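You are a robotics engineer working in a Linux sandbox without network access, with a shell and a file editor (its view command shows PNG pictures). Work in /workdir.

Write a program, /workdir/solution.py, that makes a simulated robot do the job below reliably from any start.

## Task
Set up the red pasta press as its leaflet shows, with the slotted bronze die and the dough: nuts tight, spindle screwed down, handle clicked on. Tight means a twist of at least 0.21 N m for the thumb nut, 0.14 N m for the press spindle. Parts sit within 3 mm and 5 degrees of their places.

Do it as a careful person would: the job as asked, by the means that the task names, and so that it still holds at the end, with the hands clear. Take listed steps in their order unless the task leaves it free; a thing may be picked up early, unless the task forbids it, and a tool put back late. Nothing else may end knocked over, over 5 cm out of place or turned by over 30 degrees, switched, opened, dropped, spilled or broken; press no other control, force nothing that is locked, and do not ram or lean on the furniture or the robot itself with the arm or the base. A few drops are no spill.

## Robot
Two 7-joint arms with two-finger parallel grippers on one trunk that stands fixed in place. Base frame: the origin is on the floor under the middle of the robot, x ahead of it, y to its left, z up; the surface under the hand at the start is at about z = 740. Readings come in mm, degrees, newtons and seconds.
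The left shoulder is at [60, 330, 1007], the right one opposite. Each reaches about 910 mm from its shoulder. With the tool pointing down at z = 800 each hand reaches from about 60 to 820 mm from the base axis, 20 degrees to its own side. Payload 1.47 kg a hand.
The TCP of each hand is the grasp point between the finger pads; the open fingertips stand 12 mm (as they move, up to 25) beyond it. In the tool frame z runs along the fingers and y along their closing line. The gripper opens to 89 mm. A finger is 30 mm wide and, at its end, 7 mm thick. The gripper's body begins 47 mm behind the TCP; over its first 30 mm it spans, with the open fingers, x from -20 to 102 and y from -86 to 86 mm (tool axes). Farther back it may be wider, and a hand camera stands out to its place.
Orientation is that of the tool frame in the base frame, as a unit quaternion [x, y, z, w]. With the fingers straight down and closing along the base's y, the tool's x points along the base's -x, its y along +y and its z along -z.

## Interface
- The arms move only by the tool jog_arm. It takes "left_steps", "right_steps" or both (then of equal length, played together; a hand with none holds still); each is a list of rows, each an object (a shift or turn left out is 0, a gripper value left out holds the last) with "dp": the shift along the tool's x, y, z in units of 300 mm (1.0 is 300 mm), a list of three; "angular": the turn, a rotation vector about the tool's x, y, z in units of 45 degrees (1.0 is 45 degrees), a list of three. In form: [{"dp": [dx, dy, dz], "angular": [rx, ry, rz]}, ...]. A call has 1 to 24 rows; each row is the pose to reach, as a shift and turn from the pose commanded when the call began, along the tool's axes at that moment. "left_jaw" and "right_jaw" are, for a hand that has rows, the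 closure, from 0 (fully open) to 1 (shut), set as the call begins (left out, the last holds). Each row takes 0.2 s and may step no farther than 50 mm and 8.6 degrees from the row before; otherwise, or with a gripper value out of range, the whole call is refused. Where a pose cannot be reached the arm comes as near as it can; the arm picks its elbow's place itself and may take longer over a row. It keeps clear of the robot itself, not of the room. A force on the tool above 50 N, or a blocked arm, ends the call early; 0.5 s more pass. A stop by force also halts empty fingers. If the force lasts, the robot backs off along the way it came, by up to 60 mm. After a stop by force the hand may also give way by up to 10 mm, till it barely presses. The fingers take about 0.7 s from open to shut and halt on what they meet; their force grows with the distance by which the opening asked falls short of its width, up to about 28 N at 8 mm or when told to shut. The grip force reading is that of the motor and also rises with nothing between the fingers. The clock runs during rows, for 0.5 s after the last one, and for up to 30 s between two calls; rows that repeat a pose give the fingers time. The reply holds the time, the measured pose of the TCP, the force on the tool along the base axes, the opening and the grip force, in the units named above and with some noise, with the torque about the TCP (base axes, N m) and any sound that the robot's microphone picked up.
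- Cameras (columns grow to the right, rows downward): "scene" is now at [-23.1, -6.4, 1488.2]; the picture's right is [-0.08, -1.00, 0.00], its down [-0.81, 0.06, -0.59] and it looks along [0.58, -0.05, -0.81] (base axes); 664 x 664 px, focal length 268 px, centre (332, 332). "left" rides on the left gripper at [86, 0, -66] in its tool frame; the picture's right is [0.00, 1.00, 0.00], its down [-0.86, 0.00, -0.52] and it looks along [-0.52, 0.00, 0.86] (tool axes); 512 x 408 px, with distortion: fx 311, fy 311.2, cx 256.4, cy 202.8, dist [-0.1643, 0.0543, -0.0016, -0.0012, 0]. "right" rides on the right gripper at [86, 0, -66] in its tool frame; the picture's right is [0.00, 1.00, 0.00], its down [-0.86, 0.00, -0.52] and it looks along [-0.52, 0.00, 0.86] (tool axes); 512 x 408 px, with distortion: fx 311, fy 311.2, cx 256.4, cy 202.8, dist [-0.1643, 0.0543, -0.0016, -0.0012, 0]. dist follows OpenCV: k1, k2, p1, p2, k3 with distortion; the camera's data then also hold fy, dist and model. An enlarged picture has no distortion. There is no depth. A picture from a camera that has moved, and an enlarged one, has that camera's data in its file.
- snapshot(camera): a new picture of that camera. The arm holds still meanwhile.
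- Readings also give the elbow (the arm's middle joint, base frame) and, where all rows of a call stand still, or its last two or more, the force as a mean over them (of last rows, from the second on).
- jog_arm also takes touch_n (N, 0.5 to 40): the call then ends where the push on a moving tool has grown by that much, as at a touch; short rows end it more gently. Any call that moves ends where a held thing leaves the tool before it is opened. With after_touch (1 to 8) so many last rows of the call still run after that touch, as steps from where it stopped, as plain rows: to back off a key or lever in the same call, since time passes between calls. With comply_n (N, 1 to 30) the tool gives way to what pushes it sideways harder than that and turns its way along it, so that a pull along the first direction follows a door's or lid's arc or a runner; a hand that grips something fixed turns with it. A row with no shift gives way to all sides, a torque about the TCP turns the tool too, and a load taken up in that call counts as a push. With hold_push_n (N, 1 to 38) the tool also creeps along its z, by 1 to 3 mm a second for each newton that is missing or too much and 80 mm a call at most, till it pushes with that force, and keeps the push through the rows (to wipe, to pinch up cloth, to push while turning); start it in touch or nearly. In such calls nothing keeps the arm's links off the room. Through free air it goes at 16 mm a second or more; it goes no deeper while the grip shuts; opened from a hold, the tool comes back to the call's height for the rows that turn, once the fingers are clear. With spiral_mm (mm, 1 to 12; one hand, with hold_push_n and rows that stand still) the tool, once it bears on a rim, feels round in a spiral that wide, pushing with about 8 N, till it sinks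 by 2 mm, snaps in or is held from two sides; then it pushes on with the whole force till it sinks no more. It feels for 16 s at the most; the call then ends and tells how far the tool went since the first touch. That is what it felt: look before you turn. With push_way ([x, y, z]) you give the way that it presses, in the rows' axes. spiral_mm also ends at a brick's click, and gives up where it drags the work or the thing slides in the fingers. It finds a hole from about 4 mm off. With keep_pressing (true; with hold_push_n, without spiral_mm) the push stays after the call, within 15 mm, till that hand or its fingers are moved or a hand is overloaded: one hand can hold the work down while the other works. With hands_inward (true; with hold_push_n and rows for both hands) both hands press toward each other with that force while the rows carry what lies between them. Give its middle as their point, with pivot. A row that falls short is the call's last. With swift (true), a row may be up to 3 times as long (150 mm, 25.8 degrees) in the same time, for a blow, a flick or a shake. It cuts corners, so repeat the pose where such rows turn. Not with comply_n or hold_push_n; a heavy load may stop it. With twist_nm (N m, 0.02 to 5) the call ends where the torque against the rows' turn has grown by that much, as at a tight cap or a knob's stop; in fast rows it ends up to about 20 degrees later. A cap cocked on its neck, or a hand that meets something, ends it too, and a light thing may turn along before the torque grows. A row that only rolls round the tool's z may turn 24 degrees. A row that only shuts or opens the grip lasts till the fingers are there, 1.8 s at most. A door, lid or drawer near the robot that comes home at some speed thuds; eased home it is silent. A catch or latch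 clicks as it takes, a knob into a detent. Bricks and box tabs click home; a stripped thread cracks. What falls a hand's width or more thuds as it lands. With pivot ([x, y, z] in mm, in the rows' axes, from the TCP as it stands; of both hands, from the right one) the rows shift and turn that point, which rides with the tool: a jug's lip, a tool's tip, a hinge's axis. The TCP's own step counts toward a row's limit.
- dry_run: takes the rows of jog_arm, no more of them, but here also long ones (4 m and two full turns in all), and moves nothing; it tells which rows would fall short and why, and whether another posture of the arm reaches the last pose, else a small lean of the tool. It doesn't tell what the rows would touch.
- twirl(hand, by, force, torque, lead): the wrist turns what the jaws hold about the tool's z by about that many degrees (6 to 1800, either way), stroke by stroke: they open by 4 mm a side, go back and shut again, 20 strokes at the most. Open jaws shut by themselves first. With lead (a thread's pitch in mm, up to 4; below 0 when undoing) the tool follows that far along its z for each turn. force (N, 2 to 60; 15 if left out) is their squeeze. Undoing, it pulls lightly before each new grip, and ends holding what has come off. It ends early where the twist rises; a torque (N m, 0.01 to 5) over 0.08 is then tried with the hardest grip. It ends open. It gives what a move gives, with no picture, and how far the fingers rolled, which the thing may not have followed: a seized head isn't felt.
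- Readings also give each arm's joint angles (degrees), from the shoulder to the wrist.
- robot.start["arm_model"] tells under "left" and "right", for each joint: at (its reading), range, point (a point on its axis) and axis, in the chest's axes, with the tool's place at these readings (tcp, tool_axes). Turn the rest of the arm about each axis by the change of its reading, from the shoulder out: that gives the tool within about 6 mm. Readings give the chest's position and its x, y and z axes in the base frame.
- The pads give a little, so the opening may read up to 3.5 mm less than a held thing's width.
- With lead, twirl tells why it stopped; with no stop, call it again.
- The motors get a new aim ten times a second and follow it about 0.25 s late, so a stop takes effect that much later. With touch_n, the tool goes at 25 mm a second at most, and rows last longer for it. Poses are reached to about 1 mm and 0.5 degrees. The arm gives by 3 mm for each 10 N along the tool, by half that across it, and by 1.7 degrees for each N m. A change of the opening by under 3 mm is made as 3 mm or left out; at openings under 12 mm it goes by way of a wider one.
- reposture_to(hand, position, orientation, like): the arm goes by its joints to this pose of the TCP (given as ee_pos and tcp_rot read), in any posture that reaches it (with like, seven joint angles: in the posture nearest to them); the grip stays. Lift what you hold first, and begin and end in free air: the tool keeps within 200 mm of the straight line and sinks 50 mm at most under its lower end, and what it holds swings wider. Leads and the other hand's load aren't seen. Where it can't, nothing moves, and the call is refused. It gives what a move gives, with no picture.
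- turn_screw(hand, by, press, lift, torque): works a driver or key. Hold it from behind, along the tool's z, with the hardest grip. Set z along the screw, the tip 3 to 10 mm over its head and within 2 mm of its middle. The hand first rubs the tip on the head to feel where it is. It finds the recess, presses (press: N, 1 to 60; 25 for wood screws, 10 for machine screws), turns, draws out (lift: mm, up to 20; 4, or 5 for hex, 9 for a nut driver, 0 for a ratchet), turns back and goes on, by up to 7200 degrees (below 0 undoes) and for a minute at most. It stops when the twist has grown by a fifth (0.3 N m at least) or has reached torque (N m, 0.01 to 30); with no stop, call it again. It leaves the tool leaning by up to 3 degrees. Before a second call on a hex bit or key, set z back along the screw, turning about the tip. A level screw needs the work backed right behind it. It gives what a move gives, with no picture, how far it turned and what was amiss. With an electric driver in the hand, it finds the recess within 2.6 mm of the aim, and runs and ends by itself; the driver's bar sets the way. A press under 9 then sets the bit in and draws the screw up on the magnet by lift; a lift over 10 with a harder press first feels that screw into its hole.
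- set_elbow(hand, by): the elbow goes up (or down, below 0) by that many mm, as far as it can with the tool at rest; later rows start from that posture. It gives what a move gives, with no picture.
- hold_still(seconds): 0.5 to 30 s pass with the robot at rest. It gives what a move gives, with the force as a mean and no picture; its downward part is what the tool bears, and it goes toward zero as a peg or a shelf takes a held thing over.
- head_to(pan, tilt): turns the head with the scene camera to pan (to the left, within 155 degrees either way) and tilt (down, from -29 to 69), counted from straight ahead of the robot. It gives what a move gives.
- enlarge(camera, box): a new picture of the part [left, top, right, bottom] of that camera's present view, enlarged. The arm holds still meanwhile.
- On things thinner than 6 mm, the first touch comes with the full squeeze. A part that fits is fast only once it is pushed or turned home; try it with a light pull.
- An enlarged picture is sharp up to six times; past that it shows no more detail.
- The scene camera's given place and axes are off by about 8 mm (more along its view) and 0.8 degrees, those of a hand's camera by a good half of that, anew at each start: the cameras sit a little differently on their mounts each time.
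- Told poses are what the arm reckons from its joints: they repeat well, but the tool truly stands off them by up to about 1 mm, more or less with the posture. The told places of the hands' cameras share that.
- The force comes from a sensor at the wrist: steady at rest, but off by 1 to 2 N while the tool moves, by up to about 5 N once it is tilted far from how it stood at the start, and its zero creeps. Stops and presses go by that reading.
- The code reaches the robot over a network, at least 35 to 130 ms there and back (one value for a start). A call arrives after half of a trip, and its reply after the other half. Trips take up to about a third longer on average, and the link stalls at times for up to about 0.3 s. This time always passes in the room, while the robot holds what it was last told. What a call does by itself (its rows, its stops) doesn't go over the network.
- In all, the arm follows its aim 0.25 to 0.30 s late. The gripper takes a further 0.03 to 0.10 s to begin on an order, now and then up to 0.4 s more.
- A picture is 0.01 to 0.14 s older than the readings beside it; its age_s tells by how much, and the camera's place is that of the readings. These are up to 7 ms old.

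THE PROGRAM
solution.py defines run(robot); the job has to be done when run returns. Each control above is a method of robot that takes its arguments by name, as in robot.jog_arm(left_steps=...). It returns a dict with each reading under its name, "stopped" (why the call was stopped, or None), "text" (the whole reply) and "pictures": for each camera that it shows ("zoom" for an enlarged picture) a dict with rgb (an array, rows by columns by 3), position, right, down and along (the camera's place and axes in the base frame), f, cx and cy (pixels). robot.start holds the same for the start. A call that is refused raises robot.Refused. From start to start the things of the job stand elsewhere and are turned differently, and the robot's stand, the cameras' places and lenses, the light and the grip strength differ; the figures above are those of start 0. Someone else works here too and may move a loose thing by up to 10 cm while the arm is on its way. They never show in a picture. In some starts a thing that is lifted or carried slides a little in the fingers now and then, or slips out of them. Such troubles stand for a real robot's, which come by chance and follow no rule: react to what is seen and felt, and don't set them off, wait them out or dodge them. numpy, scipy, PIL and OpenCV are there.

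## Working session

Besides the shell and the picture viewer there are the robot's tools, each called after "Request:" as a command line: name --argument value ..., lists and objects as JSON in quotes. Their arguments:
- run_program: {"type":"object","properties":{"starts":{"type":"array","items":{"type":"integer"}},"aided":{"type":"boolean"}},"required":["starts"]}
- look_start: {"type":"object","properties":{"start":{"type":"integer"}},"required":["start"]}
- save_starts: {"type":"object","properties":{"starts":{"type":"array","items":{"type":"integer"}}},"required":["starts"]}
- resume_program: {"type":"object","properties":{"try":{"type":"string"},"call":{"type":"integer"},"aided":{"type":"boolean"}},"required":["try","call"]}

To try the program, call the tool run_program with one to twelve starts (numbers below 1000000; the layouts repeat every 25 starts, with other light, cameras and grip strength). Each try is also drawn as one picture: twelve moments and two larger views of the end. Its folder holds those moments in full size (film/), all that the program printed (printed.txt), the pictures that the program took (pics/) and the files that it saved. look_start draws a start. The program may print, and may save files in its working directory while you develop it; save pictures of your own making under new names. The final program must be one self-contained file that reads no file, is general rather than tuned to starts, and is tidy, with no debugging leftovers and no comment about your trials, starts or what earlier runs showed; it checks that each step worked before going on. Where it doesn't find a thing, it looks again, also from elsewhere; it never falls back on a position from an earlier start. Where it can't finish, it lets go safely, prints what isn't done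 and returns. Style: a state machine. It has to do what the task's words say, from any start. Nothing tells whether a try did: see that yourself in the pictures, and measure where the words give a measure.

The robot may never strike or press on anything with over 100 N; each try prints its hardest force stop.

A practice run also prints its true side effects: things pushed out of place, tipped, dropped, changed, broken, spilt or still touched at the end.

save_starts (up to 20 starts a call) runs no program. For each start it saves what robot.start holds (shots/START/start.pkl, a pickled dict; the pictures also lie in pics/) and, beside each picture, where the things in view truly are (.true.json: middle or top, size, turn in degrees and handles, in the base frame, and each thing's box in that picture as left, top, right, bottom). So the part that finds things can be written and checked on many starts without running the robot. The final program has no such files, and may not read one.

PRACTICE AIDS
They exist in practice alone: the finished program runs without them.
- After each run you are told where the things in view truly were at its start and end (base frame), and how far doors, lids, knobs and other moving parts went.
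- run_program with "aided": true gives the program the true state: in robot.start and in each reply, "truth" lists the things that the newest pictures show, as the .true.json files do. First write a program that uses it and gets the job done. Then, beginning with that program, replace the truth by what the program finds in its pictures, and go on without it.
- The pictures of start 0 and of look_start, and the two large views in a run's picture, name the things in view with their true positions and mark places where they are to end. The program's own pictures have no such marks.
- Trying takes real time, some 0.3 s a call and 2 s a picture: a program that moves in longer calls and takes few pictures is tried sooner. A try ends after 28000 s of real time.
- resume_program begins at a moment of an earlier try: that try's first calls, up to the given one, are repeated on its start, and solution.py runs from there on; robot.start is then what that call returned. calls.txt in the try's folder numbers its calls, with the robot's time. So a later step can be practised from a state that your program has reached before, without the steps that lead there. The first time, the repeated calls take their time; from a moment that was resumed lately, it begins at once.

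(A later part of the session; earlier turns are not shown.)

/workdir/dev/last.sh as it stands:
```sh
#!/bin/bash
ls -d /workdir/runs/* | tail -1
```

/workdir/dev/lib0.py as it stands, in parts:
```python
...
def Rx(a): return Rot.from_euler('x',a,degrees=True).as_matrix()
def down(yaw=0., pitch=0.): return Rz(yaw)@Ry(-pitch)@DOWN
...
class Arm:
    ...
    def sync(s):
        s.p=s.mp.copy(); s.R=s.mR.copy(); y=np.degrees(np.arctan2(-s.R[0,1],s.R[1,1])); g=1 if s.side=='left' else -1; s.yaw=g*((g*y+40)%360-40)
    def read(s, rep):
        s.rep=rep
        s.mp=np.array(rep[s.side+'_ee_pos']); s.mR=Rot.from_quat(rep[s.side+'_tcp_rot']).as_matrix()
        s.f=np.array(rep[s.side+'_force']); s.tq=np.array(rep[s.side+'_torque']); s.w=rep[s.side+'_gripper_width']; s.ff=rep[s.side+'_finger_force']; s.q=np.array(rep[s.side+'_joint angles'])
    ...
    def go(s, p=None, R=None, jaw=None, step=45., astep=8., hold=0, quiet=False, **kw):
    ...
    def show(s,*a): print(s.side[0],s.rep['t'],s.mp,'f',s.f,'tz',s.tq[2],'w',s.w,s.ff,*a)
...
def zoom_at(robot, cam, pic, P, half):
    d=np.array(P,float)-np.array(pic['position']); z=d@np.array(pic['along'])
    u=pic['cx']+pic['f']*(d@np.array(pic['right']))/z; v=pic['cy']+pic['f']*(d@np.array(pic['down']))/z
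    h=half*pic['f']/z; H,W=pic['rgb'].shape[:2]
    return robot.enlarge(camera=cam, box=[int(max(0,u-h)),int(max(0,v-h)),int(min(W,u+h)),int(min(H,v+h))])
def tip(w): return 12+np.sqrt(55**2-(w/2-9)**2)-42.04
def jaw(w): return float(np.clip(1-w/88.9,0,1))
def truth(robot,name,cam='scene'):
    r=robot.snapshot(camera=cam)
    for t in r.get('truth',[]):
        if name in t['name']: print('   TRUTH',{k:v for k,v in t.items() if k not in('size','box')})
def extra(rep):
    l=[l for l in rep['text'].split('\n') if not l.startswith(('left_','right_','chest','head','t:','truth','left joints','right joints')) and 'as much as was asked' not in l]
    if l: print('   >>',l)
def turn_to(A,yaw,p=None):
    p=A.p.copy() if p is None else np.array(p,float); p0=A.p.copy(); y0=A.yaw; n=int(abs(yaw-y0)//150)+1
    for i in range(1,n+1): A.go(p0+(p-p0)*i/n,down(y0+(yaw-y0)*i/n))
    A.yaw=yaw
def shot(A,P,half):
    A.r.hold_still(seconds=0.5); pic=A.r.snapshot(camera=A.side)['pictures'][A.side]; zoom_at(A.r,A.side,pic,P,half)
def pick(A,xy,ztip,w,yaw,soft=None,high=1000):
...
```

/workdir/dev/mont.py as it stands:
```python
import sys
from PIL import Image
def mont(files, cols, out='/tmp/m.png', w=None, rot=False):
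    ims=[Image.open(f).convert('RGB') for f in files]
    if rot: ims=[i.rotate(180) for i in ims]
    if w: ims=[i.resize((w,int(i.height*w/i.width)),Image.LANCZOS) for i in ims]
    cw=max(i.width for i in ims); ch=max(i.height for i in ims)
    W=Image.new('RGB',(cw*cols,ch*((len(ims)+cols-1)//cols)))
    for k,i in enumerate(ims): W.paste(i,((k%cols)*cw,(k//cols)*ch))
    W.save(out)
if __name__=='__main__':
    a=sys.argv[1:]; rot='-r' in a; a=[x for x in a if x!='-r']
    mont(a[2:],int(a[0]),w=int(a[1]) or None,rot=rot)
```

```bash
cd /workdir; d=$(dev/last.sh); head -24 $d/printed.txt | cut -c1-200; python3 dev/mont.py -r 3 400 $d/pics/*zoom.png; tail -1 $d/calls.txt
```

```text
l 90.4 [680.2  63.5 989.3] f [-0.2  0.   0.5] tz 0.01 w 59.7 0.0 err [ 0.2 -0.5 -0.7] 
l 93.5 [717.7  64.2 860.1] f [-0.4  0.1  0.4] tz 0.0 w 53.6 0.1 err [0.7 0.2 0.2] 
l 96.5 [718.   63.9 799.2] f [ 0.  -0.1  0.4] tz 0.0 w 53.6 0.1 err [ 1.  -0.1 -0.7] 
l 98.3 [717.9  64.  799.4] f [0.  0.  0.2] tz 0.0 w 41.4 0.0 err [ 0.9  0.  -0.5] 
l 100.1 [717.9  64.  799.5] f [ 0.  -0.3  0.5] tz 0.0 w 37.6 0.2 err [ 0.9  0.  -0.4] 
l 101.5 [717.6  63.8 819.4] f [ 0.1 -0.1 -0.7] tz 0.0 w 37.6 0.0 err [ 0.6 -0.2 -0.5] 
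   TRUTH {'name': 'pasta dough', 'centre': [717.0, 64.0, 777.0], 'yaw': -71.0, 'tilt': 0, 'foot_top_z': [752.0, 803.0]}
l 104.6 [716.9  63.2 900.3] f [0.1 0.5 0.2] tz 0.0 w 37.6 0.0 err [-0.1 -0.8  0.3] 
l 105.7 [703.1  63.7 956.9] f [-0.3 -0.2  0.2] tz 0.0 w 37.6 0.1 err [  3.1  -0.3 -18.1] 
   >> ['left hand out of reach, approached as far as the arm can: row 2 (row 2: the arm is stretched; short by 18.0 mm and 0.0 degrees)']
l 106.9 [688.1  65.1 998.5] f [0.  0.1 0.1] tz 0.0 w 37.6 0.1 err [-1.9  1.1 -1.5] 
l 109.1 [ 640.5   41.7 1009.4] f [-0.2 -0.1  0.1] tz 0.0 w 37.6 0.0 err [ 0.3  0.7 -0.6] 
l 110.3 [640.2  42.2 975. ] f [-0.2 -0.2  0.1] tz 0.0 w 37.6 0.1 err [0.  1.2 0. ] 
   TRUTH {'name': 'pasta dough', 'centre': [718.0, 64.0, 765.0], 'yaw': -71.0, 'tilt': 0, 'foot_top_z': [740.0, 790.0]}
l 115.0 [640.4  41.8 923.1] f [-0.1  0.1  0.4] tz 0.01 w 37.6 0.1 err [0.2 0.8 0.2] 
l 116.3 [640.4  41.8 923. ] f [ 0.1 -0.1  0.3] tz 0.01 w 37.6 0.0 err [0.2 0.8 0.1] 
   TRUTH {'name': 'pasta dough', 'centre': [718.0, 64.0, 765.0], 'yaw': -71.0, 'tilt': 0, 'foot_top_z': [740.0, 790.0]}
l 118.0 [640.4  41.8 922.9] f [ 0.  -0.1  0.4] tz 0.0 w 49.8 0.1 err [ 0.2  0.8 -0. ] 
   TRUTH {'name': 'pasta dough', 'centre': [718.0, 64.0, 765.0], 'yaw': -71.0, 'tilt': 0, 'foot_top_z': [740.0, 790.0]}
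l 121.1 [ 640.8   41.3 1000. ] f [ 0.1 -0.1  0.3] tz 0.0 w 49.8 0.0 err [0.6 0.3 0. ] 
l 123.5 [ 476.2  146.6 1000.4] f [-0.2 -0.3  0.1] tz -0.01 w 49.8 0.2 err [-0.8  0.6  0.4] 
l 127.5 [476.3 146.7 784. ] f [0.2 0.1 0.3] tz 0.0 w 35.7 0.1 err [-0.7  0.7  1. ] 
l 129.3 [476.2 146.7 784. ] f [0.3 0.  0.5] tz 0.01 w 19.8 27.8 err [-0.8  0.7  1. ] 
l 130.7 [476.8 146.5 813.6] f [ 0.3 -0.2 -0.5] tz 0.0 w 19.8 27.7 err [-0.2  0.5  0.6] 
146 199.3 s enlarge
```

View /tmp/m.png

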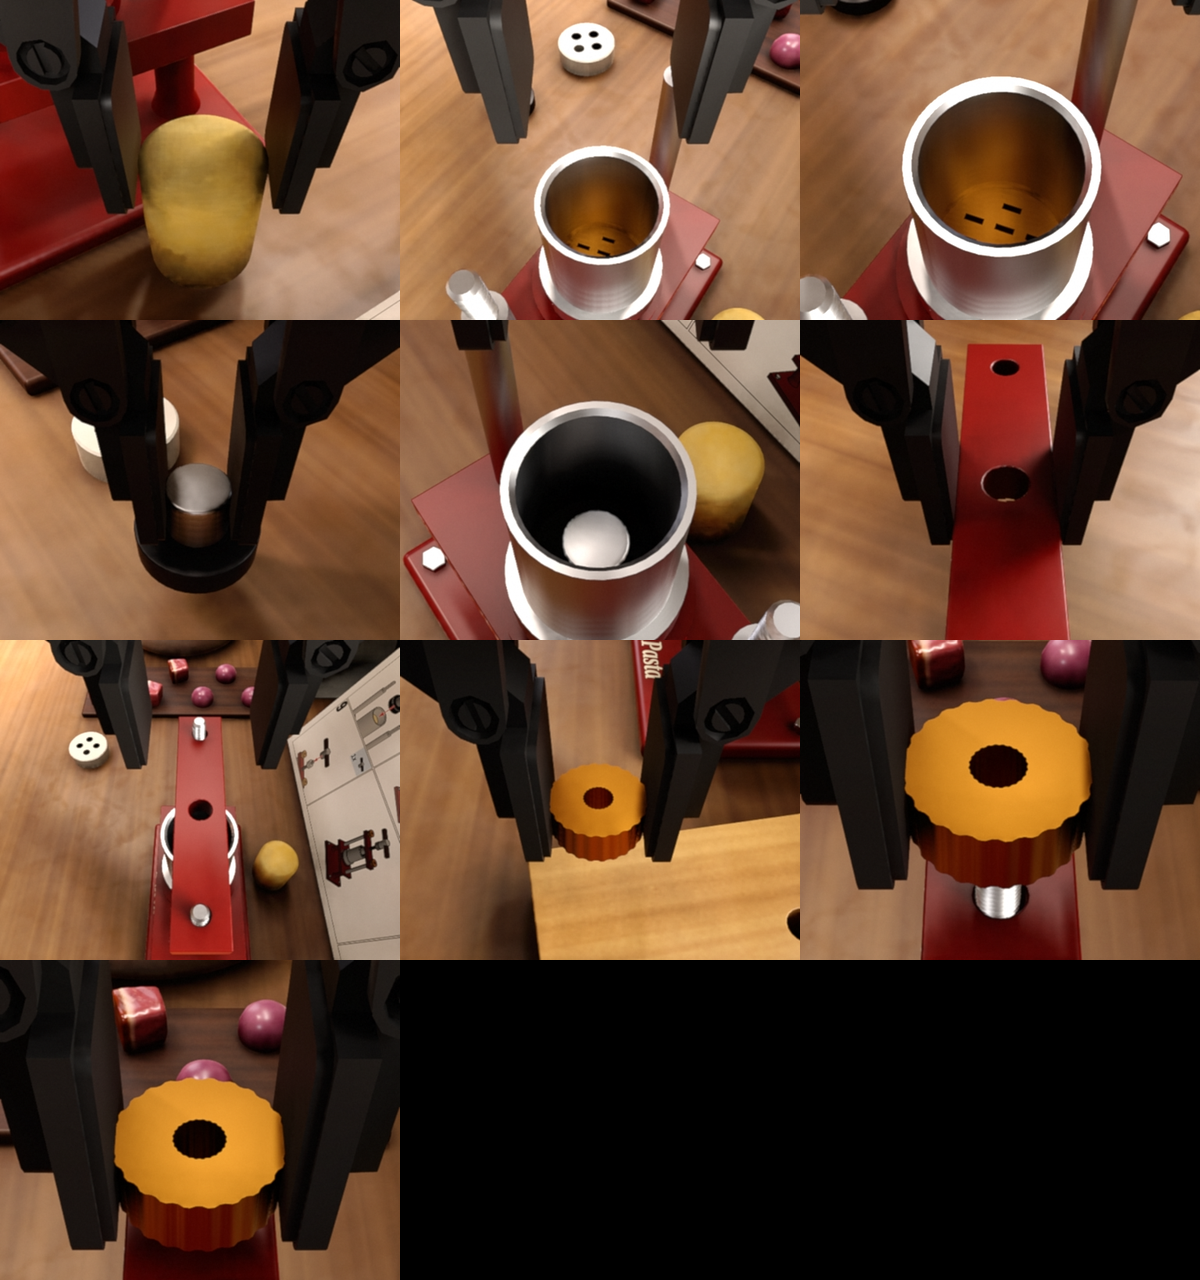

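```bash
cd /workdir; cat dev/lib0.py - > solution.py <<'EOF'
def run(robot):
    L=Arm(robot,'left'); R=Arm(robot,'right')
    for k in range(6):
        t0=time.time()
        rep=robot.twirl(hand='left',by=720,force=15,torque=0.3,lead=1.25); L.read(rep); L.sync(); L.show(L.yaw,time.time()-t0,rep['stopped']); extra(rep)
        print([k for k in rep if not k.startswith(('left_','right_'))])
        truth(robot,'thumb','left')
    shot(L,[640,96,945],35)
EOF
```

```text
(no output)
```

Request:
resume_program --try "008_start0" --call 146 --aided true

```text
start 0: the program ran to its end; ended at 424 s after 15 calls; force stops 0; side effects: none; picture: runs/009_start0/film.png
truly, at the start (base frame, mm): slotted bronze die middle [590.0, 172.0, 749.0], turned 7.0 degrees; press barrel middle [673.0, 192.0, 777.0], turned -169.0 degrees; pasta dough middle [717.0, 64.0, 765.0], turned -72.0 degrees; press piston middle [477.0, 146.0, 754.0], turned 152.0 degrees; press bridge middle [377.0, -6.0, 747.0], turned 24.0 degrees; thumb nut middle [566.0, -137.0, 773.0], turned 100.0 degrees; thumb nut middle [577.0, -196.0, 773.0], turned 100.0 degrees; press spindle middle [476.0, -170.0, 752.0], turned -179.0 degrees; press handle middle [709.0, -141.0, 781.0], turned -80.0 degrees; four-hole die middle [495.0, 230.0, 749.0], turned -90.0 degrees; smoked duck chunk middle [499.0, 324.0, 762.0], turned 87.0 degrees; smoked duck chunk middle [573.0, 324.0, 762.0], turned 77.0 degrees; press parts block middle [640.0, -154.0, 758.0], turned -80.0 degrees
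truly, at the end (base frame, mm): slotted bronze die middle [640.0, 41.0, 823.0], turned 16.0 degrees; press barrel middle [640.0, 42.0, 859.0], turned -167.0 degrees; pasta dough middle [718.0, 64.0, 765.0], turned -71.0 degrees; press piston middle [640.0, 42.0, 846.0], turned 154.0 degrees; press bridge middle [640.0, 41.0, 922.0], turned 90.0 degrees; thumb nut middle [640.0, 95.0, 936.0], turned 100.0 degrees; thumb nut middle [577.0, -196.0, 773.0], turned 100.0 degrees; press spindle middle [476.0, -170.0, 752.0], turned -179.0 degrees; press handle middle [709.0, -141.0, 781.0], turned -80.0 degrees; pasta press leaflet middle [865.0, 44.0, 873.0], turned -89.0 degrees; four-hole die middle [495.0, 230.0, 749.0], turned -90.0 degrees; halved shallot middle [647.0, 324.0, 760.0], turned 90.0 degrees; smoked duck chunk middle [573.0, 324.0, 762.0], turned 77.0 degrees; halved shallot middle [721.0, 324.0, 760.0], turned -170.0 degrees; press parts block middle [640.0, -154.0, 758.0], turned -80.0 degrees; smoked duck chunk middle [499.0, 324.0, 762.0], turned 87.0 degrees
56.9 [640.2  94.8 959. ] f [-0.1 -0.2  0.4] tz -0.01 w 41.4 0.0 143.63738086911664 75.38573575019836 the twist at the wrist rose to the torque asked for
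   >> ['fingers rolled: 681.0', 'strokes: 7', 'stopped: the twist at the wrist rose to the torque asked for']
['stopped', 'text', 't', 'chest position', 'chest axes', 'head pan, tilt', 'fingers rolled', 'strokes', 'truth', 'pictures']
   TRUTH {'name': 'thumb nut', 'centre': [640.0, 95.0, 936.0], 'yaw': 102.0, 'tilt': 0, 'foot_top_z': [929.0, 944.0]}
   TRUTH {'name': 'thumb nut', 'centre': [577.0, -196.0, 773.0], 'yaw': 100.0, 'tilt': 0, 'foot_top_z': [766.0, 781.0]}
l 382.1 [640.   95.  958.7] f [-0.2  0.2  0.4] tz -0.01 w 41.4 0.1 139.86692384426505 37.45055079460144 the twist at the wrist rose to the torque asked for
   >> ['fingers rolled: 163.0', 'strokes: 4', 'stopped: the twist at the wrist rose to the torque asked for']
['stopped', 'text', 't', 'chest position', 'chest axes', 'head pan, tilt', 'fingers rolled', 'strokes', 'truth', 'pictures']
   TRUTH {'name': 'thumb nut', 'centre': [640.0, 95.0, 936.0], 'yaw': 101.0, 'tilt': 0, 'foot_top_z': [929.0, 944.0]}
   TRUTH {'name': 'thumb nut', 'centre': [577.0, -196.0, 773.0], 'yaw': 100.0, 'tilt': 0, 'foot_top_z': [766.0, 781.0]}
l 396.8 [640.4  94.9 958.6] f [0.2 0.1 0.3] tz 0.0 w 41.4 0.0 81.97719093975826 21.90237259864807 the twist at the wrist rose to the torque asked for
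   >> ['fingers rolled: 49.0', 'strokes: 2', 'stopped: the twist at the wrist rose to the torque asked for']
['stopped', 'text', 't', 'chest position', 'chest axes', 'head pan, tilt', 'fingers rolled', 'strokes', 'truth', 'pictures']
   TRUTH {'name': 'thumb nut', 'centre': [640.0, 95.0, 936.0], 'yaw': 101.0, 'tilt': 0, 'foot_top_z': [929.0, 944.0]}
   TRUTH {'name': 'thumb nut', 'centre': [577.0, -196.0, 773.0], 'yaw': 100.0, 'tilt': 0, 'foot_top_z': [766.0, 781.0]}
l 423.1 [640.2  95.2 958.7] f [0.  0.1 0.2] tz 0.0 w 41.4 0.1 80.34846287577537 42.981505155563354 the twist at the wrist rose to the torque asked for
   >> ['fingers rolled: 88.0', 'strokes: 4', 'stopped: the twist at the wrist rose to the torque asked for']
['stopped', 'text', 't', 'chest position', 'chest axes', 'head pan, tilt', 'fingers rolled', 'strokes', 'truth', 'pictures']
   TRUTH {'name': 'thumb nut', 'centre': [640.0, 95.0, 936.0], 'yaw': 100.0, 'tilt': 0, 'foot_top_z': [929.0, 944.0]}
   TRUTH {'name': 'thumb nut', 'centre': [577.0, -196.0, 773.0], 'yaw': 100.0, 'tilt': 0, 'foot_top_z': [766.0, 781.0]}
```

```bash
cd /workdir; d=$(dev/last.sh); head -12 $d/printed.txt | cut -c1-250; tail -16 $d/calls.txt
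```

```text
l 249.2 [639.9  95.1 962.7] f [ 0.1 -0.2  0.3] tz 0.0 w 41.0 0.0 90.4067370922661 63.88875961303711 None
   >> ['fingers rolled: 720.0', 'strokes: 6']
['stopped', 'text', 't', 'chest position', 'chest axes', 'head pan, tilt', 'fingers rolled', 'strokes', 'truth', 'pictures']
   TRUTH {'name': 'thumb nut', 'centre': [640.0, 95.0, 941.0], 'yaw': 104.0, 'tilt': 0, 'foot_top_z': [934.0, 949.0]}
   TRUTH {'name': 'thumb nut', 'centre': [577.0, -196.0, 773.0], 'yaw': 100.0, 'tilt': 0, 'foot_top_z': [766.0, 781.0]}
l 299.2 [640.   95.  960.7] f [ 0.2 -0.1  0.3] tz 0.0 w 41.0 0.0 89.51651633053268 63.879467248916626 None
   >> ['fingers rolled: 720.0', 'strokes: 6']
['stopped', 'text', 't', 'chest position', 'chest axes', 'head pan, tilt', 'fingers rolled', 'strokes', 'truth', 'pictures']
   TRUTH {'name': 'thumb nut', 'centre': [640.0, 95.0, 939.0], 'yaw': 104.0, 'tilt': 0, 'foot_top_z': [931.0, 946.0]}
   TRUTH {'name': 'thumb nut', 'centre': [577.0, -196.0, 773.0], 'yaw': 100.0, 'tilt': 0, 'foot_top_z': [766.0, 781.0]}
l 356.9 [640.2  94.8 959. ] f [-0.1 -0.2  0.4] tz -0.01 w 41.4 0.0 143.63738086911664 75.38573575019836 the twist at the wrist rose to the torque asked for
   >> ['fingers rolled: 681.0', 'strokes: 7', 'stopped: the twist at the wrist rose to the torque asked for']
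146 199.3 s enlarge
147 249.2 s twirl
148 249.3 s snapshot
149 299.2 s twirl
150 299.3 s snapshot
151 356.9 s twirl
152 357.0 s snapshot
153 382.1 s twirl
154 382.1 s snapshot
155 396.8 s twirl
156 396.9 s snapshot
157 423.1 s twirl
158 423.2 s snapshot
159 424.3 s hold_still
160 424.4 s snapshot
161 424.4 s enlarge
```

```bash
cd /workdir; cat dev/lib0.py - > solution.py <<'EOF'
def run(robot):
    L=Arm(robot,'left'); R=Arm(robot,'right')
    C=[640.2,41]
    L.go([640,41,1000],quiet=True); turn_to(L,150,[680,64,990]); L.go([700,64,950],quiet=True); L.go([717,64,900],quiet=True)
    z=772+tip(39); L.go([717,64,z+60],jaw=jaw(54),hold=2); L.go([717,64,z],touch_n=4)
    for w in (42,36.5):
        L.go(jaw=jaw(w),hold=4)
    L.go([717,64,z+10],hold=3); truth(robot,'dough','left'); robot.hold_still(seconds=3); truth(robot,'dough','left')
    L.go([717,64,z],hold=1)
    for w in (42,35.5):
        L.go(jaw=jaw(w),hold=4)
    L.go([717,64,z+10],hold=3); truth(robot,'dough','left'); robot.hold_still(seconds=3); truth(robot,'dough','left')
    L.go([717,64,z],hold=1)
    for w in (42,34.5):
        L.go(jaw=jaw(w),hold=4)
    L.go([717,64,z+10],hold=3); truth(robot,'dough','left'); robot.hold_still(seconds=3); truth(robot,'dough','left')
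    shot(L,L.p+[0,0,-30],45)
    L.go([717,64,z],hold=1);L.go(jaw=jaw(50),hold=4); L.go([717,64,z+40]); shot(L,[717,64,770],45)
EOF
```

```text
(no output)
```

Request:
resume_program --try "006_start0" --call 50 --aided true

```text
start 0: the program ran to its end; ended at 133 s after 35 calls; force stops 0; side effects: none; picture: runs/010_start0/film.png
truly, at the start (base frame, mm): slotted bronze die middle [590.0, 172.0, 749.0], turned 7.0 degrees; press barrel middle [673.0, 192.0, 777.0], turned -169.0 degrees; pasta dough middle [717.0, 64.0, 765.0], turned -72.0 degrees; press piston middle [477.0, 146.0, 754.0], turned 152.0 degrees; press bridge middle [377.0, -6.0, 747.0], turned 24.0 degrees; thumb nut middle [566.0, -137.0, 773.0], turned 100.0 degrees; thumb nut middle [577.0, -196.0, 773.0], turned 100.0 degrees; press spindle middle [476.0, -170.0, 752.0], turned -179.0 degrees; press handle middle [709.0, -141.0, 781.0], turned -80.0 degrees; four-hole die middle [495.0, 230.0, 749.0], turned -90.0 degrees; smoked duck chunk middle [499.0, 324.0, 762.0], turned 87.0 degrees; smoked duck chunk middle [573.0, 324.0, 762.0], turned 77.0 degrees; press parts block middle [640.0, -154.0, 758.0], turned -80.0 degrees
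truly, at the end (base frame, mm): slotted bronze die middle [640.0, 41.0, 823.0], turned 16.0 degrees; press barrel middle [641.0, 42.0, 859.0], turned -167.0 degrees; pasta dough middle [716.0, 64.0, 765.0], turned -71.0 degrees; press piston middle [477.0, 146.0, 754.0], turned 152.0 degrees; press bridge middle [377.0, -6.0, 747.0], turned 24.0 degrees; thumb nut middle [566.0, -137.0, 773.0], turned 100.0 degrees; thumb nut middle [577.0, -196.0, 773.0], turned 100.0 degrees; press spindle middle [476.0, -170.0, 752.0], turned -179.0 degrees; press handle middle [709.0, -141.0, 781.0], turned -80.0 degrees; pasta press leaflet middle [865.0, 44.0, 873.0], turned -89.0 degrees; press parts block middle [640.0, -154.0, 758.0], turned -80.0 degrees; halved shallot middle [721.0, 324.0, 760.0], turned -170.0 degrees; halved shallot middle [647.0, 324.0, 760.0], turned 90.0 degrees; four-hole die middle [495.0, 230.0, 749.0], turned -90.0 degrees; narrow walnut board middle [610.0, 350.0, 745.0], turned -90.0 degrees; halved shallot middle [684.0, 376.0, 760.0], turned 140.0 degrees
l 90.4 [680.2  63.5 989.3] f [-0.2  0.   0.5] tz 0.01 w 59.7 0.0 err [ 0.2 -0.5 -0.7] 
l 95.0 [717.6  63.4 856.8] f [0.1 0.2 0.2] tz 0.0 w 53.6 0.0 err [ 0.6 -0.6  0.9] 
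l 98.0 [717.5  63.1 796.6] f [ 0.4 -0.1  0.7] tz 0.01 w 53.6 0.0 err [ 0.5 -0.9  0.7] 
l 99.8 [717.6  63.3 796.2] f [ 0.  -0.1  0.2] tz 0.01 w 41.4 0.1 err [ 0.6 -0.7  0.3] 
l 101.6 [717.6  63.3 796.3] f [0.1 0.  0.3] tz 0.0 w 36.9 0.6 err [ 0.6 -0.7  0.4] 
l 103.0 [717.6  63.7 806.2] f [ 0.  -0.2 -0.4] tz 0.0 w 36.9 0.4 err [ 0.6 -0.3  0.3] 
   TRUTH {'name': 'pasta dough', 'centre': [717.0, 64.0, 775.0], 'yaw': -72.0, 'tilt': 0, 'foot_top_z': [750.0, 800.0]}
   TRUTH {'name': 'pasta dough', 'centre': [717.0, 64.0, 775.0], 'yaw': -72.0, 'tilt': 0, 'foot_top_z': [750.0, 800.0]}
l 107.7 [717.9  63.7 796.3] f [-0.1 -0.3 -0.5] tz 0.0 w 36.9 0.8 err [ 0.9 -0.3  0.4] 
l 109.5 [717.9  63.7 796.2] f [-0.2 -0.2  0.1] tz 0.0 w 42.2 0.1 err [ 0.9 -0.3  0.3] 
l 111.3 [717.9  63.7 796.4] f [-0.1 -0.2  0.3] tz 0.0 w 36.1 1.3 err [ 0.9 -0.3  0.5] 
l 112.7 [717.5  63.8 806.3] f [ 0.  -0.1 -0.6] tz -0.01 w 36.1 1.8 err [ 0.5 -0.2  0.4] 
   TRUTH {'name': 'pasta dough', 'centre': [717.0, 64.0, 775.0], 'yaw': -72.0, 'tilt': 0, 'foot_top_z': [750.0, 800.0]}
   TRUTH {'name': 'pasta dough', 'centre': [716.0, 64.0, 775.0], 'yaw': -72.0, 'tilt': 0, 'foot_top_z': [750.0, 800.0]}
l 117.5 [717.6  63.9 796.1] f [-0.1  0.1 -0.6] tz 0.0 w 36.1 2.0 err [ 0.6 -0.1  0.2] 
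l 119.3 [717.5  63.9 796.1] f [-0.1  0.1  0.3] tz 0.0 w 41.4 0.1 err [ 0.5 -0.1  0.2] 
l 121.6 [717.4  63.8 796.5] f [0.1 0.1 0.5] tz 0.01 w 35.3 1.4 err [ 0.4 -0.2  0.6] stopped in row 5 (left hand): the held thing left the tool; the comman
l 123.0 [717.2  64.1 805.6] f [-0.2 -0.1 -0.6] tz 0.0 w 35.3 2.4 err [ 0.2  0.1 -0.3] 
   TRUTH {'name': 'pasta dough', 'centre': [717.0, 65.0, 774.0], 'yaw': -72.0, 'tilt': 0, 'foot_top_z': [749.0, 799.0]}
   TRUTH {'name': 'pasta dough', 'centre': [717.0, 64.0, 774.0], 'yaw': -72.0, 'tilt': 0, 'foot_top_z': [749.0, 799.0]}
l 128.9 [716.4  63.8 795.1] f [-0.2  0.1  0.3] tz 0.0 w 35.3 2.5 err [-0.6 -0.2 -0.8] 
l 130.7 [717.   63.8 795.7] f [-0.1  0.   0.2] tz 0.0 w 50.2 0.0 err [ 0.  -0.2 -0.2] 
l 131.7 [718.1  63.5 837.3] f [ 0.1 -0.3  1.2] tz 0.0 w 50.2 0.1 err [ 1.1 -0.5  1.4]
```

```bash
cd /workdir; cat dev/lib0.py - > solution.py <<'EOF'
def screw(A):
    for k in range(3):
        rep=A.r.twirl(hand=A.side,by=1800,force=15,torque=0.3,lead=1.25); A.read(rep); A.sync(); A.show(A.yaw); extra(rep)
        if rep['stopped']: break
    truth(A.r,'thumb',A.side); A.go([A.p[0],A.p[1],1000],down(A.yaw))
def run(robot):
    L=Arm(robot,'left'); R=Arm(robot,'right')
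    C=[640.2,41]
    L.go([640,41,1000],quiet=True); turn_to(L,150,[680,64,990]); L.go([700,64,950],quiet=True); L.go([717,64,900],quiet=True)
    z=772+tip(39); L.go([717,64,z+60],jaw=jaw(54),hold=2); L.go([717,64,z],touch_n=4)
    L.go(jaw=jaw(33.5),hold=4)
    L.go([717,64,900],hold=2); L.go([700,64,950]);L.go([690,64,995]); turn_to(L,125,C+[1010]); L.go(C+[975],hold=2); shot(L,C+[915],50); truth(robot,'dough','left')
    extra(L.go(C+[899+tip(39)],touch_n=3,step=4)); truth(robot,'dough','left')
    L.go(jaw=jaw(50),hold=3);  truth(robot,'dough','left')
    L.go(C+[1000],quiet=True); shot(L,C+[890],40)
    z=pick(L,[477,146],758,20,55)
    turn_to(L,55,C+[1000]); L.go(C+[z+157+10],hold=2)
    extra(L.go(C+[z+138],touch_n=3,step=3)); truth(robot,'piston','left')
    L.go(jaw=jaw(28),hold=3);  truth(robot,'piston','left'); truth(robot,'dough','left')
    L.go(C+[1000]); shot(L,C+[890],40)
    z=pick(L,[377,-6],743,28,24)
    turn_to(L,90,C+[1020]); L.go(C+[z+201+8],hold=2)
    extra(L.go(C+[z+170],touch_n=5,step=3)); truth(robot,'bridge','left')
    L.go(jaw=jaw(40),hold=3); L.go(C+[1010],hold=2)
    L.go([566,-100,1000]); L.go([566,-137,900]); z=pick(L,[566,-137],769,28,90,high=900)
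    L.go([566,-100,1000]); L.go([640,95.5,1000]); L.go([640,95.5,z+175+6],hold=2)
    extra(L.go([640,95.5,z+165],touch_n=4,step=2)); screw(L)
    L.go([400,300,1050])
    z=pick(R,[577,-196],769,28,-90)
    R.go([640,-14,1000]); R.go([640,-14,z+175+6],hold=2)
    extra(R.go([640,-14,z+165],touch_n=4,step=2)); screw(R)
    R.go([500,-150,1000])
    print('MARK spindle')
    pick(R,[469.4,-151.4],742,12,-71,high=900); truth(robot,'spindle','right')
    turn_to(R,-270,[450,-60,900]); R.go([450,-10,880],Rx(40)@down(-270),hold=2); print(R.q); truth(robot,'spindle','right')
    turn_to(L,0,[450,200,1000]); L.go([450,90,990],Rx(-40)@down(0),jaw=jaw(46),hold=2); print(L.q)
    shot(L,[450,10,890],60); shot(R,[450,10,890],60)
    pic=robot.snapshot(camera='scene')['pictures']['scene']; zoom_at(robot,'scene',pic,[450,10,920],150)
EOF
```

```text
(no output)
```

Request:
resume_program --try "006_start0" --call 50 --aided true

```text
start 0: the program ran to its end; ended at 573 s after 127 calls; force stops 0; side effects: pp spindle is still touched; picture: runs/011_start0/film.png
truly, at the start (base frame, mm): slotted bronze die middle [590.0, 172.0, 749.0], turned 7.0 degrees; press barrel middle [673.0, 192.0, 777.0], turned -169.0 degrees; pasta dough middle [717.0, 64.0, 765.0], turned -72.0 degrees; press piston middle [477.0, 146.0, 754.0], turned 152.0 degrees; press bridge middle [377.0, -6.0, 747.0], turned 24.0 degrees; thumb nut middle [566.0, -137.0, 773.0], turned 100.0 degrees; thumb nut middle [577.0, -196.0, 773.0], turned 100.0 degrees; press spindle middle [476.0, -170.0, 752.0], turned -179.0 degrees; press handle middle [709.0, -141.0, 781.0], turned -80.0 degrees; four-hole die middle [495.0, 230.0, 749.0], turned -90.0 degrees; smoked duck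 chunk middle [499.0, 324.0, 762.0], turned 87.0 degrees; smoked duck chunk middle [573.0, 324.0, 762.0], turned 77.0 degrees; press parts block middle [640.0, -154.0, 758.0], turned -80.0 degrees
truly, at the end (base frame, mm): slotted bronze die middle [640.0, 41.0, 823.0], turned 16.0 degrees; press barrel middle [641.0, 41.0, 859.0], turned -166.0 degrees; press piston middle [641.0, 41.0, 896.0], turned 152.0 degrees; press bridge middle [640.0, 41.0, 922.0], turned 90.0 degrees; thumb nut middle [640.0, 95.0, 936.0], turned 102.0 degrees; thumb nut middle [640.0, -15.0, 936.0], turned -136.0 degrees; press spindle middle [450.0, 14.0, 880.0], turned -56.0 degrees; press handle middle [709.0, -141.0, 781.0], turned -80.0 degrees; press parts block middle [640.0, -154.0, 758.0], turned -80.0 degrees; four-hole die middle [495.0, 230.0, 749.0], turned -90.0 degrees; smoked duck chunk middle [499.0, 324.0, 762.0], turned 87.0 degrees; smoked duck chunk middle [573.0, 324.0, 762.0], turned 77.0 degrees; smoked duck chunk middle [536.0, 376.0, 762.0], turned -103.0 degrees; halved shallot middle [647.0, 324.0, 760.0], turned 90.0 degrees; narrow walnut board middle [610.0, 350.0, 745.0], turned -90.0 degrees; smoked duck chunk middle [610.0, 376.0, 762.0], turned 104.0 degrees
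0 w 27.7 27.9 err [ 0.  -0.5  0.8] 
r 367.8 [640.  -14.3 974.9] f [-0.1  0.3 -0.2] tz -0.01 w 27.7 28.1 err [ 0.  -0.3  0.2] 
r 369.7 [640.3 -14.3 967.2] f [-0.3  0.4 -0.4] tz 0.0 w 27.7 28.5 err [ 0.3 -0.3  8.5] stopped in row 7 (right hand): the force on the tool changed by as muc
r 433.1 [639.5 -15.  962.5] f [-0.2  0.4 -0.2] tz 0.0 w 41.0 0.1 39.76959490917206
   >> ['fingers rolled: 1130.0', 'strokes: 7']
r 493.5 [638.9 -14.3 960.2] f [-0.3  0.4 -0.2] tz 0.0 w 41.0 0.2 39.15416546952257
   >> ['fingers rolled: 900.0', 'strokes: 6']
r 536.9 [639.4 -14.8 958.9] f [-0.3  0.3 -0.1] tz -0.01 w 41.4 0.0 -153.9866392766951
   >> ['fingers rolled: 353.0', 'strokes: 5', 'stopped: the twist at the wrist rose to the torque asked for']
   TRUTH {'name': 'thumb nut', 'centre': [640.0, 95.0, 936.0], 'yaw': 102.0, 'tilt': 0, 'foot_top_z': [929.0, 944.0]}
   TRUTH {'name': 'thumb nut', 'centre': [640.0, -15.0, 936.0], 'yaw': -136.0, 'tilt': 0, 'foot_top_z': [929.0, 944.0]}
r 538.5 [640.  -14.  998.7] f [-0.3  0.4 -0.1] tz 0.0 w 41.4 0.0 err [ 0.6  0.8 -1.3] 
r 540.9 [ 500.9 -149.6  999.7] f [-0.3  0.1 -0.3] tz -0.01 w 41.4 0.1 err [ 0.9  0.4 -0.3] 
MARK spindle
r 542.5 [ 500.  -150.5 1001. ] f [-0.4  0.4 -0.2] tz -0.01 w 41.4 0.1 err [ 0.  -0.5  1. ] 
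r 545.3 [ 470.2 -151.4  900.4] f [-0.2  0.2  0. ] tz 0.0 w 41.4 0.0 err [0.8 0.  0.4] 
r 549.1 [ 469.3 -151.2  767.1] f [-0.5  0.2 -0.1] tz 0.0 w 27.7 0.1 err [-0.1  0.2  0.2] 
r 550.7 [ 469.2 -151.3  767. ] f [-1.  0.  0.] tz -0.02 w 11.8 28.1 err [-0.2  0.1  0.1] 
r 552.1 [ 470.2 -152.   797.2] f [-0.3  0.3 -1.2] tz -0.01 w 11.8 27.9 err [ 0.8 -0.6  0.3] 
r 554.7 [ 469.7 -151.9  900.6] f [-0.4  0.4 -1.3] tz -0.01 w 11.8 28.2 err [ 0.3 -0.5  0.6] 
   TRUTH {'name': 'press spindle', 'centre': [476.0, -170.0, 885.0], 'yaw': -179.0, 'tilt': 81, 'foot_top_z': [860.0, 910.0]}
r 558.0 [ 459.7 -105.6  900.3] f [-0.1  0.3 -1. ] tz 0.0 w 11.8 28.6 err [0.  0.1 0.3] 
r 561.3 [450.3 -60.5 900.3] f [-0.6  0.2 -1.4] tz -0.01 w 11.8 27.7 err [ 0.3 -0.5  0.3] 
r 563.3 [449.9 -10.7 879.8] f [-0.5  0.2 -1.5] tz -0.04 w 11.8 28.1 err [-0.1 -0.7 -0.2] 
[ 17.    6.2  13.1 132.8  63.3  37.   68.6]
   TRUTH {'name': 'press spindle', 'centre': [450.0, 14.0, 880.0], 'yaw': -56.0, 'tilt': 41, 'foot_top_z': [839.0, 921.0]}
l 567.5 [449.6 199.7 999.8] f [-0.3 -0.2 -0.1] tz 0.0 w 41.4 0.0 err [-0.4 -0.3 -0.2] 
l 570.4 [449.1  90.4 990. ] f [-0.1  0.7  0.2] tz 0.0 w 45.6 0.0 err [-0.9  0.4  0. ] 
[  79.7  -22.8  -57.7  135.3   25.7   44.4 -175.1]
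```

```bash
cd /workdir; d=$(dev/last.sh); grep -E "TRUTH|>>" $d/printed.txt | head -14| cut -c1-170; sed -n 4,5p $d/printed.txt; ls $d/pics/*zoom.png | wc -l;  python3 dev/mont.py -r 3 400 $(ls $d/pics/*zoom.png | sed -n '1p;2p;4p;8,12p'); tail -1 $d/calls.txt
```

```text
   TRUTH {'name': 'pasta dough', 'centre': [640.0, 41.0, 943.0], 'yaw': -97.0, 'tilt': 0, 'foot_top_z': [918.0, 969.0]}
   TRUTH {'name': 'pasta dough', 'centre': [640.0, 41.0, 891.0], 'yaw': -97.0, 'tilt': 0, 'foot_top_z': [866.0, 917.0]}
   TRUTH {'name': 'pasta dough', 'centre': [640.0, 40.0, 857.0], 'yaw': -96.0, 'tilt': 0, 'foot_top_z': [832.0, 882.0]}
   TRUTH {'name': 'press piston', 'centre': [641.0, 41.0, 896.0], 'yaw': 152.0, 'tilt': 0, 'foot_top_z': [882.0, 910.0]}
   TRUTH {'name': 'press piston', 'centre': [641.0, 41.0, 896.0], 'yaw': 152.0, 'tilt': 0, 'foot_top_z': [882.0, 910.0]}
   TRUTH {'name': 'pasta dough', 'centre': [640.0, 40.0, 857.0], 'yaw': -96.0, 'tilt': 0, 'foot_top_z': [832.0, 882.0]}
   TRUTH {'name': 'press bridge', 'centre': [640.0, 41.0, 922.0], 'yaw': 90.0, 'tilt': 0, 'foot_top_z': [915.0, 929.0]}
   >> ['fingers rolled: 1010.0', 'strokes: 7']
   >> ['fingers rolled: 890.0', 'strokes: 6']
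   >> ['fingers rolled: 258.0', 'strokes: 5', 'stopped: the twist at the wrist rose to the torque asked for']
   TRUTH {'name': 'thumb nut', 'centre': [640.0, 95.0, 936.0], 'yaw': 102.0, 'tilt': 0, 'foot_top_z': [929.0, 944.0]}
   TRUTH {'name': 'thumb nut', 'centre': [577.0, -196.0, 773.0], 'yaw': 100.0, 'tilt': 0, 'foot_top_z': [766.0, 781.0]}
   >> ['fingers rolled: 1130.0', 'strokes: 7']
   >> ['fingers rolled: 900.0', 'strokes: 6']
l 99.9 [717.3  63.6 796.2] f [ 0.  -0.4  1.3] tz 0.01 w 35.0 2.7 err [ 0.3 -0.4  0.3] 
l 101.5 [717.3  63.7 899.7] f [ 0.  -0.2 -0.5] tz 0.01 w 35.0 3.1 err [ 0.3 -0.3 -0.3] 
11
177 572.9 s enlarge
```

View /tmp/m.png

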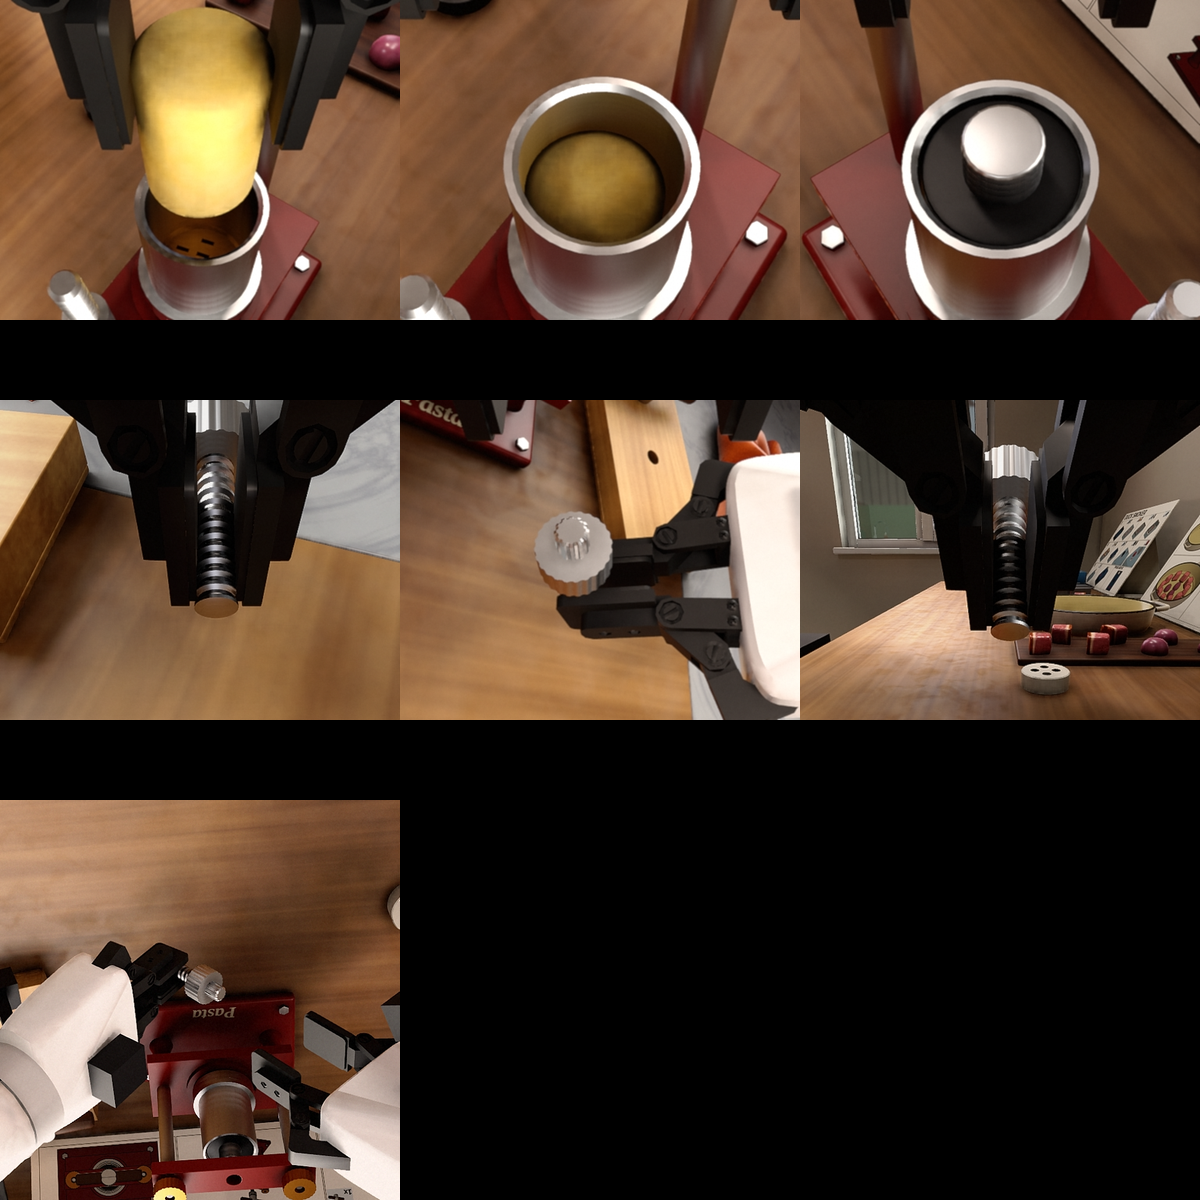

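```bash
cd /workdir; cat dev/lib0.py - > solution.py <<'EOF'
def run(robot):
    L=Arm(robot,'left'); R=Arm(robot,'right')
    C=[640.2,40.6]
    s=np.array([0,np.sin(np.radians(41)),np.cos(np.radians(41))]); c=np.array([450,14,880.])
    L.go(c+s*70,Rx(-41)@down(10),hold=2)
    L.go(c+s*35.7,touch_n=4); shot(L,c+s*15,45)
    L.go(jaw=1,hold=4); R.read(L.rep); R.show()
    extra(R.go(jaw=jaw(26),hold=3)); L.read(R.rep); L.show(); truth(robot,'spindle','left')
    R.go(R.p-R.R[:,2]*50); R.go([430,-250,1000]); R.go([400,-330,1050],down(-270))
    L.go([450,60,1000],down(10),hold=2); L.yaw=10; truth(robot,'spindle','left'); shot(L,L.p+[0,0,-40],55)
    turn_to(L,20,[560,45,1012]); L.go(C+[1010],hold=2);  truth(robot,'spindle','left'); shot(L,C+[950],55)
    extra(L.go(C+[990],touch_n=4,step=2)); L.go(hold=2); truth(robot,'spindle','left'); shot(L,C+[950],55)
EOF
```

```text
(no output)
```

Request:
resume_program --try "011_start0" --call 177 --aided true

```text
start 0: the program ran to its end; ended at 598 s after 28 calls; force stops 0; side effects: pp spindle is still touched; picture: runs/012_start0/film.png
truly, at the start (base frame, mm): slotted bronze die middle [590.0, 172.0, 749.0], turned 7.0 degrees; press barrel middle [673.0, 192.0, 777.0], turned -169.0 degrees; pasta dough middle [717.0, 64.0, 765.0], turned -72.0 degrees; press piston middle [477.0, 146.0, 754.0], turned 152.0 degrees; press bridge middle [377.0, -6.0, 747.0], turned 24.0 degrees; thumb nut middle [566.0, -137.0, 773.0], turned 100.0 degrees; thumb nut middle [577.0, -196.0, 773.0], turned 100.0 degrees; press spindle middle [476.0, -170.0, 752.0], turned -179.0 degrees; press handle middle [709.0, -141.0, 781.0], turned -80.0 degrees; four-hole die middle [495.0, 230.0, 749.0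], turned -90.0 degrees; smoked duck chunk middle [499.0, 324.0, 762.0], turned 87.0 degrees; smoked duck chunk middle [573.0, 324.0, 762.0], turned 77.0 degrees; press parts block middle [640.0, -154.0, 758.0], turned -80.0 degrees
truly, at the end (base frame, mm): slotted bronze die middle [640.0, 41.0, 823.0], turned 16.0 degrees; press barrel middle [641.0, 41.0, 859.0], turned -166.0 degrees; press piston middle [641.0, 41.0, 896.0], turned 152.0 degrees; press bridge middle [640.0, 41.0, 922.0], turned 90.0 degrees; thumb nut middle [640.0, 95.0, 936.0], turned 102.0 degrees; thumb nut middle [640.0, -15.0, 936.0], turned -136.0 degrees; press spindle middle [640.0, 41.0, 964.0], turned -53.0 degrees; press handle middle [709.0, -141.0, 781.0], turned -80.0 degrees; pasta press leaflet middle [865.0, 44.0, 873.0], turned -89.0 degrees; press parts block middle [640.0, -154.0, 758.0], turned -80.0 degrees; four-hole die middle [495.0, 230.0, 749.0], turned -90.0 degrees; halved shallot middle [647.0, 324.0, 760.0], turned 90.0 degrees; smoked duck chunk middle [573.0, 324.0, 762.0], turned 77.0 degrees; halved shallot middle [721.0, 324.0, 760.0], turned -170.0 degrees; smoked duck chunk middle [499.0, 324.0, 762.0], turned 87.0 degrees; narrow walnut board middle [610.0, 350.0, 745.0], turned -90.0 degrees
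l 574.4 [450.2  60.8 933.2] f [0.  0.3 0.7] tz 0.0 w 45.6 0.2 err [0.2 0.9 0.4] 
l 576.3 [450.3  37.4 906.7] f [0.1 0.8 0.4] tz -0.01 w 45.6 0.1 err [ 0.3 -0.  -0.2] 
l 579.5 [450.4  37.5 906.9] f [ 0.  -0.5  1.1] tz 0.08 w 28.1 27.6 err [ 0.4  0.1 -0. ] 
r 579.5 [449.9 -10.3 879.5] f [-0.4  1.2 -2.2] tz -0.09 w 11.8 28.2
r 581.1 [450.1 -10.4 879.9] f [-0.5  0.1 -0.3] tz -0.04 w 25.5 0.0 err [0.1 0.1 0.1] 
l 581.1 [450.3  37.5 906.5] f [0.1 0.7 0.5] tz -0.01 w 28.1 27.9
   TRUTH {'name': 'press spindle', 'centre': [450.0, 14.0, 879.0], 'yaw': -56.0, 'tilt': 41, 'foot_top_z': [838.0, 920.0]}
r 582.2 [449.7 -43.1 917.9] f [-0.2  0.4 -0.6] tz -0.02 w 25.5 0.1 err [-0.2 -0.4 -0.2] 
r 583.8 [ 430.8 -249.9 1000.7] f [-0.3  0.3 -0.4] tz -0.04 w 25.5 0.0 err [0.8 0.1 0.7] 
r 585.6 [ 401.2 -330.5 1050.8] f [-0.1  0.2 -0.4] tz 0.0 w 25.5 0.1 err [ 1.2 -0.5  0.8] 
l 587.8 [449.6  59.8 999.8] f [ 0.2  0.3 -0.9] tz 0.0 w 28.1 28.3 err [-0.4 -0.2 -0.2] 
   TRUTH {'name': 'press spindle', 'centre': [449.0, 60.0, 964.0], 'yaw': -63.0, 'tilt': 0, 'foot_top_z': [926.0, 1002.0]}
l 590.5 [ 560.3   45.2 1011.5] f [ 0.1  0.4 -1.2] tz 0.0 w 28.1 28.1 err [ 0.3  0.2 -0.5] 
l 591.9 [ 640.6   41.7 1010.2] f [ 0.1  0.3 -1.3] tz 0.0 w 28.1 27.7 err [0.4 1.1 0.2] 
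   TRUTH {'name': 'press spindle', 'centre': [640.0, 41.0, 974.0], 'yaw': -53.0, 'tilt': 0, 'foot_top_z': [936.0, 1012.0]}
l 595.1 [ 640.4   41.5 1000.2] f [ 0.5  0.4 -1.9] tz 0.01 w 28.1 27.6 err [ 0.2  0.9 10.2] stopped in row 7 (left hand): the force on the tool changed by as much
l 596.3 [ 640.4   41.5 1000.2] f [ 0.1  0.3 -2.5] tz 0.01 w 28.1 27.8 err [0. 0. 0.] 
   TRUTH {'name': 'press spindle', 'centre': [640.0, 41.0, 964.0], 'yaw': -53.0, 'tilt': 0, 'foot_top_z': [926.0, 1002.0]}
```

```bash
cd /workdir; d=$(dev/last.sh); python3 dev/mont.py -r 4 380 $d/pics/*zoom.png; tail -1 $d/calls.txt
```

```text
205 597.5 s enlarge
```

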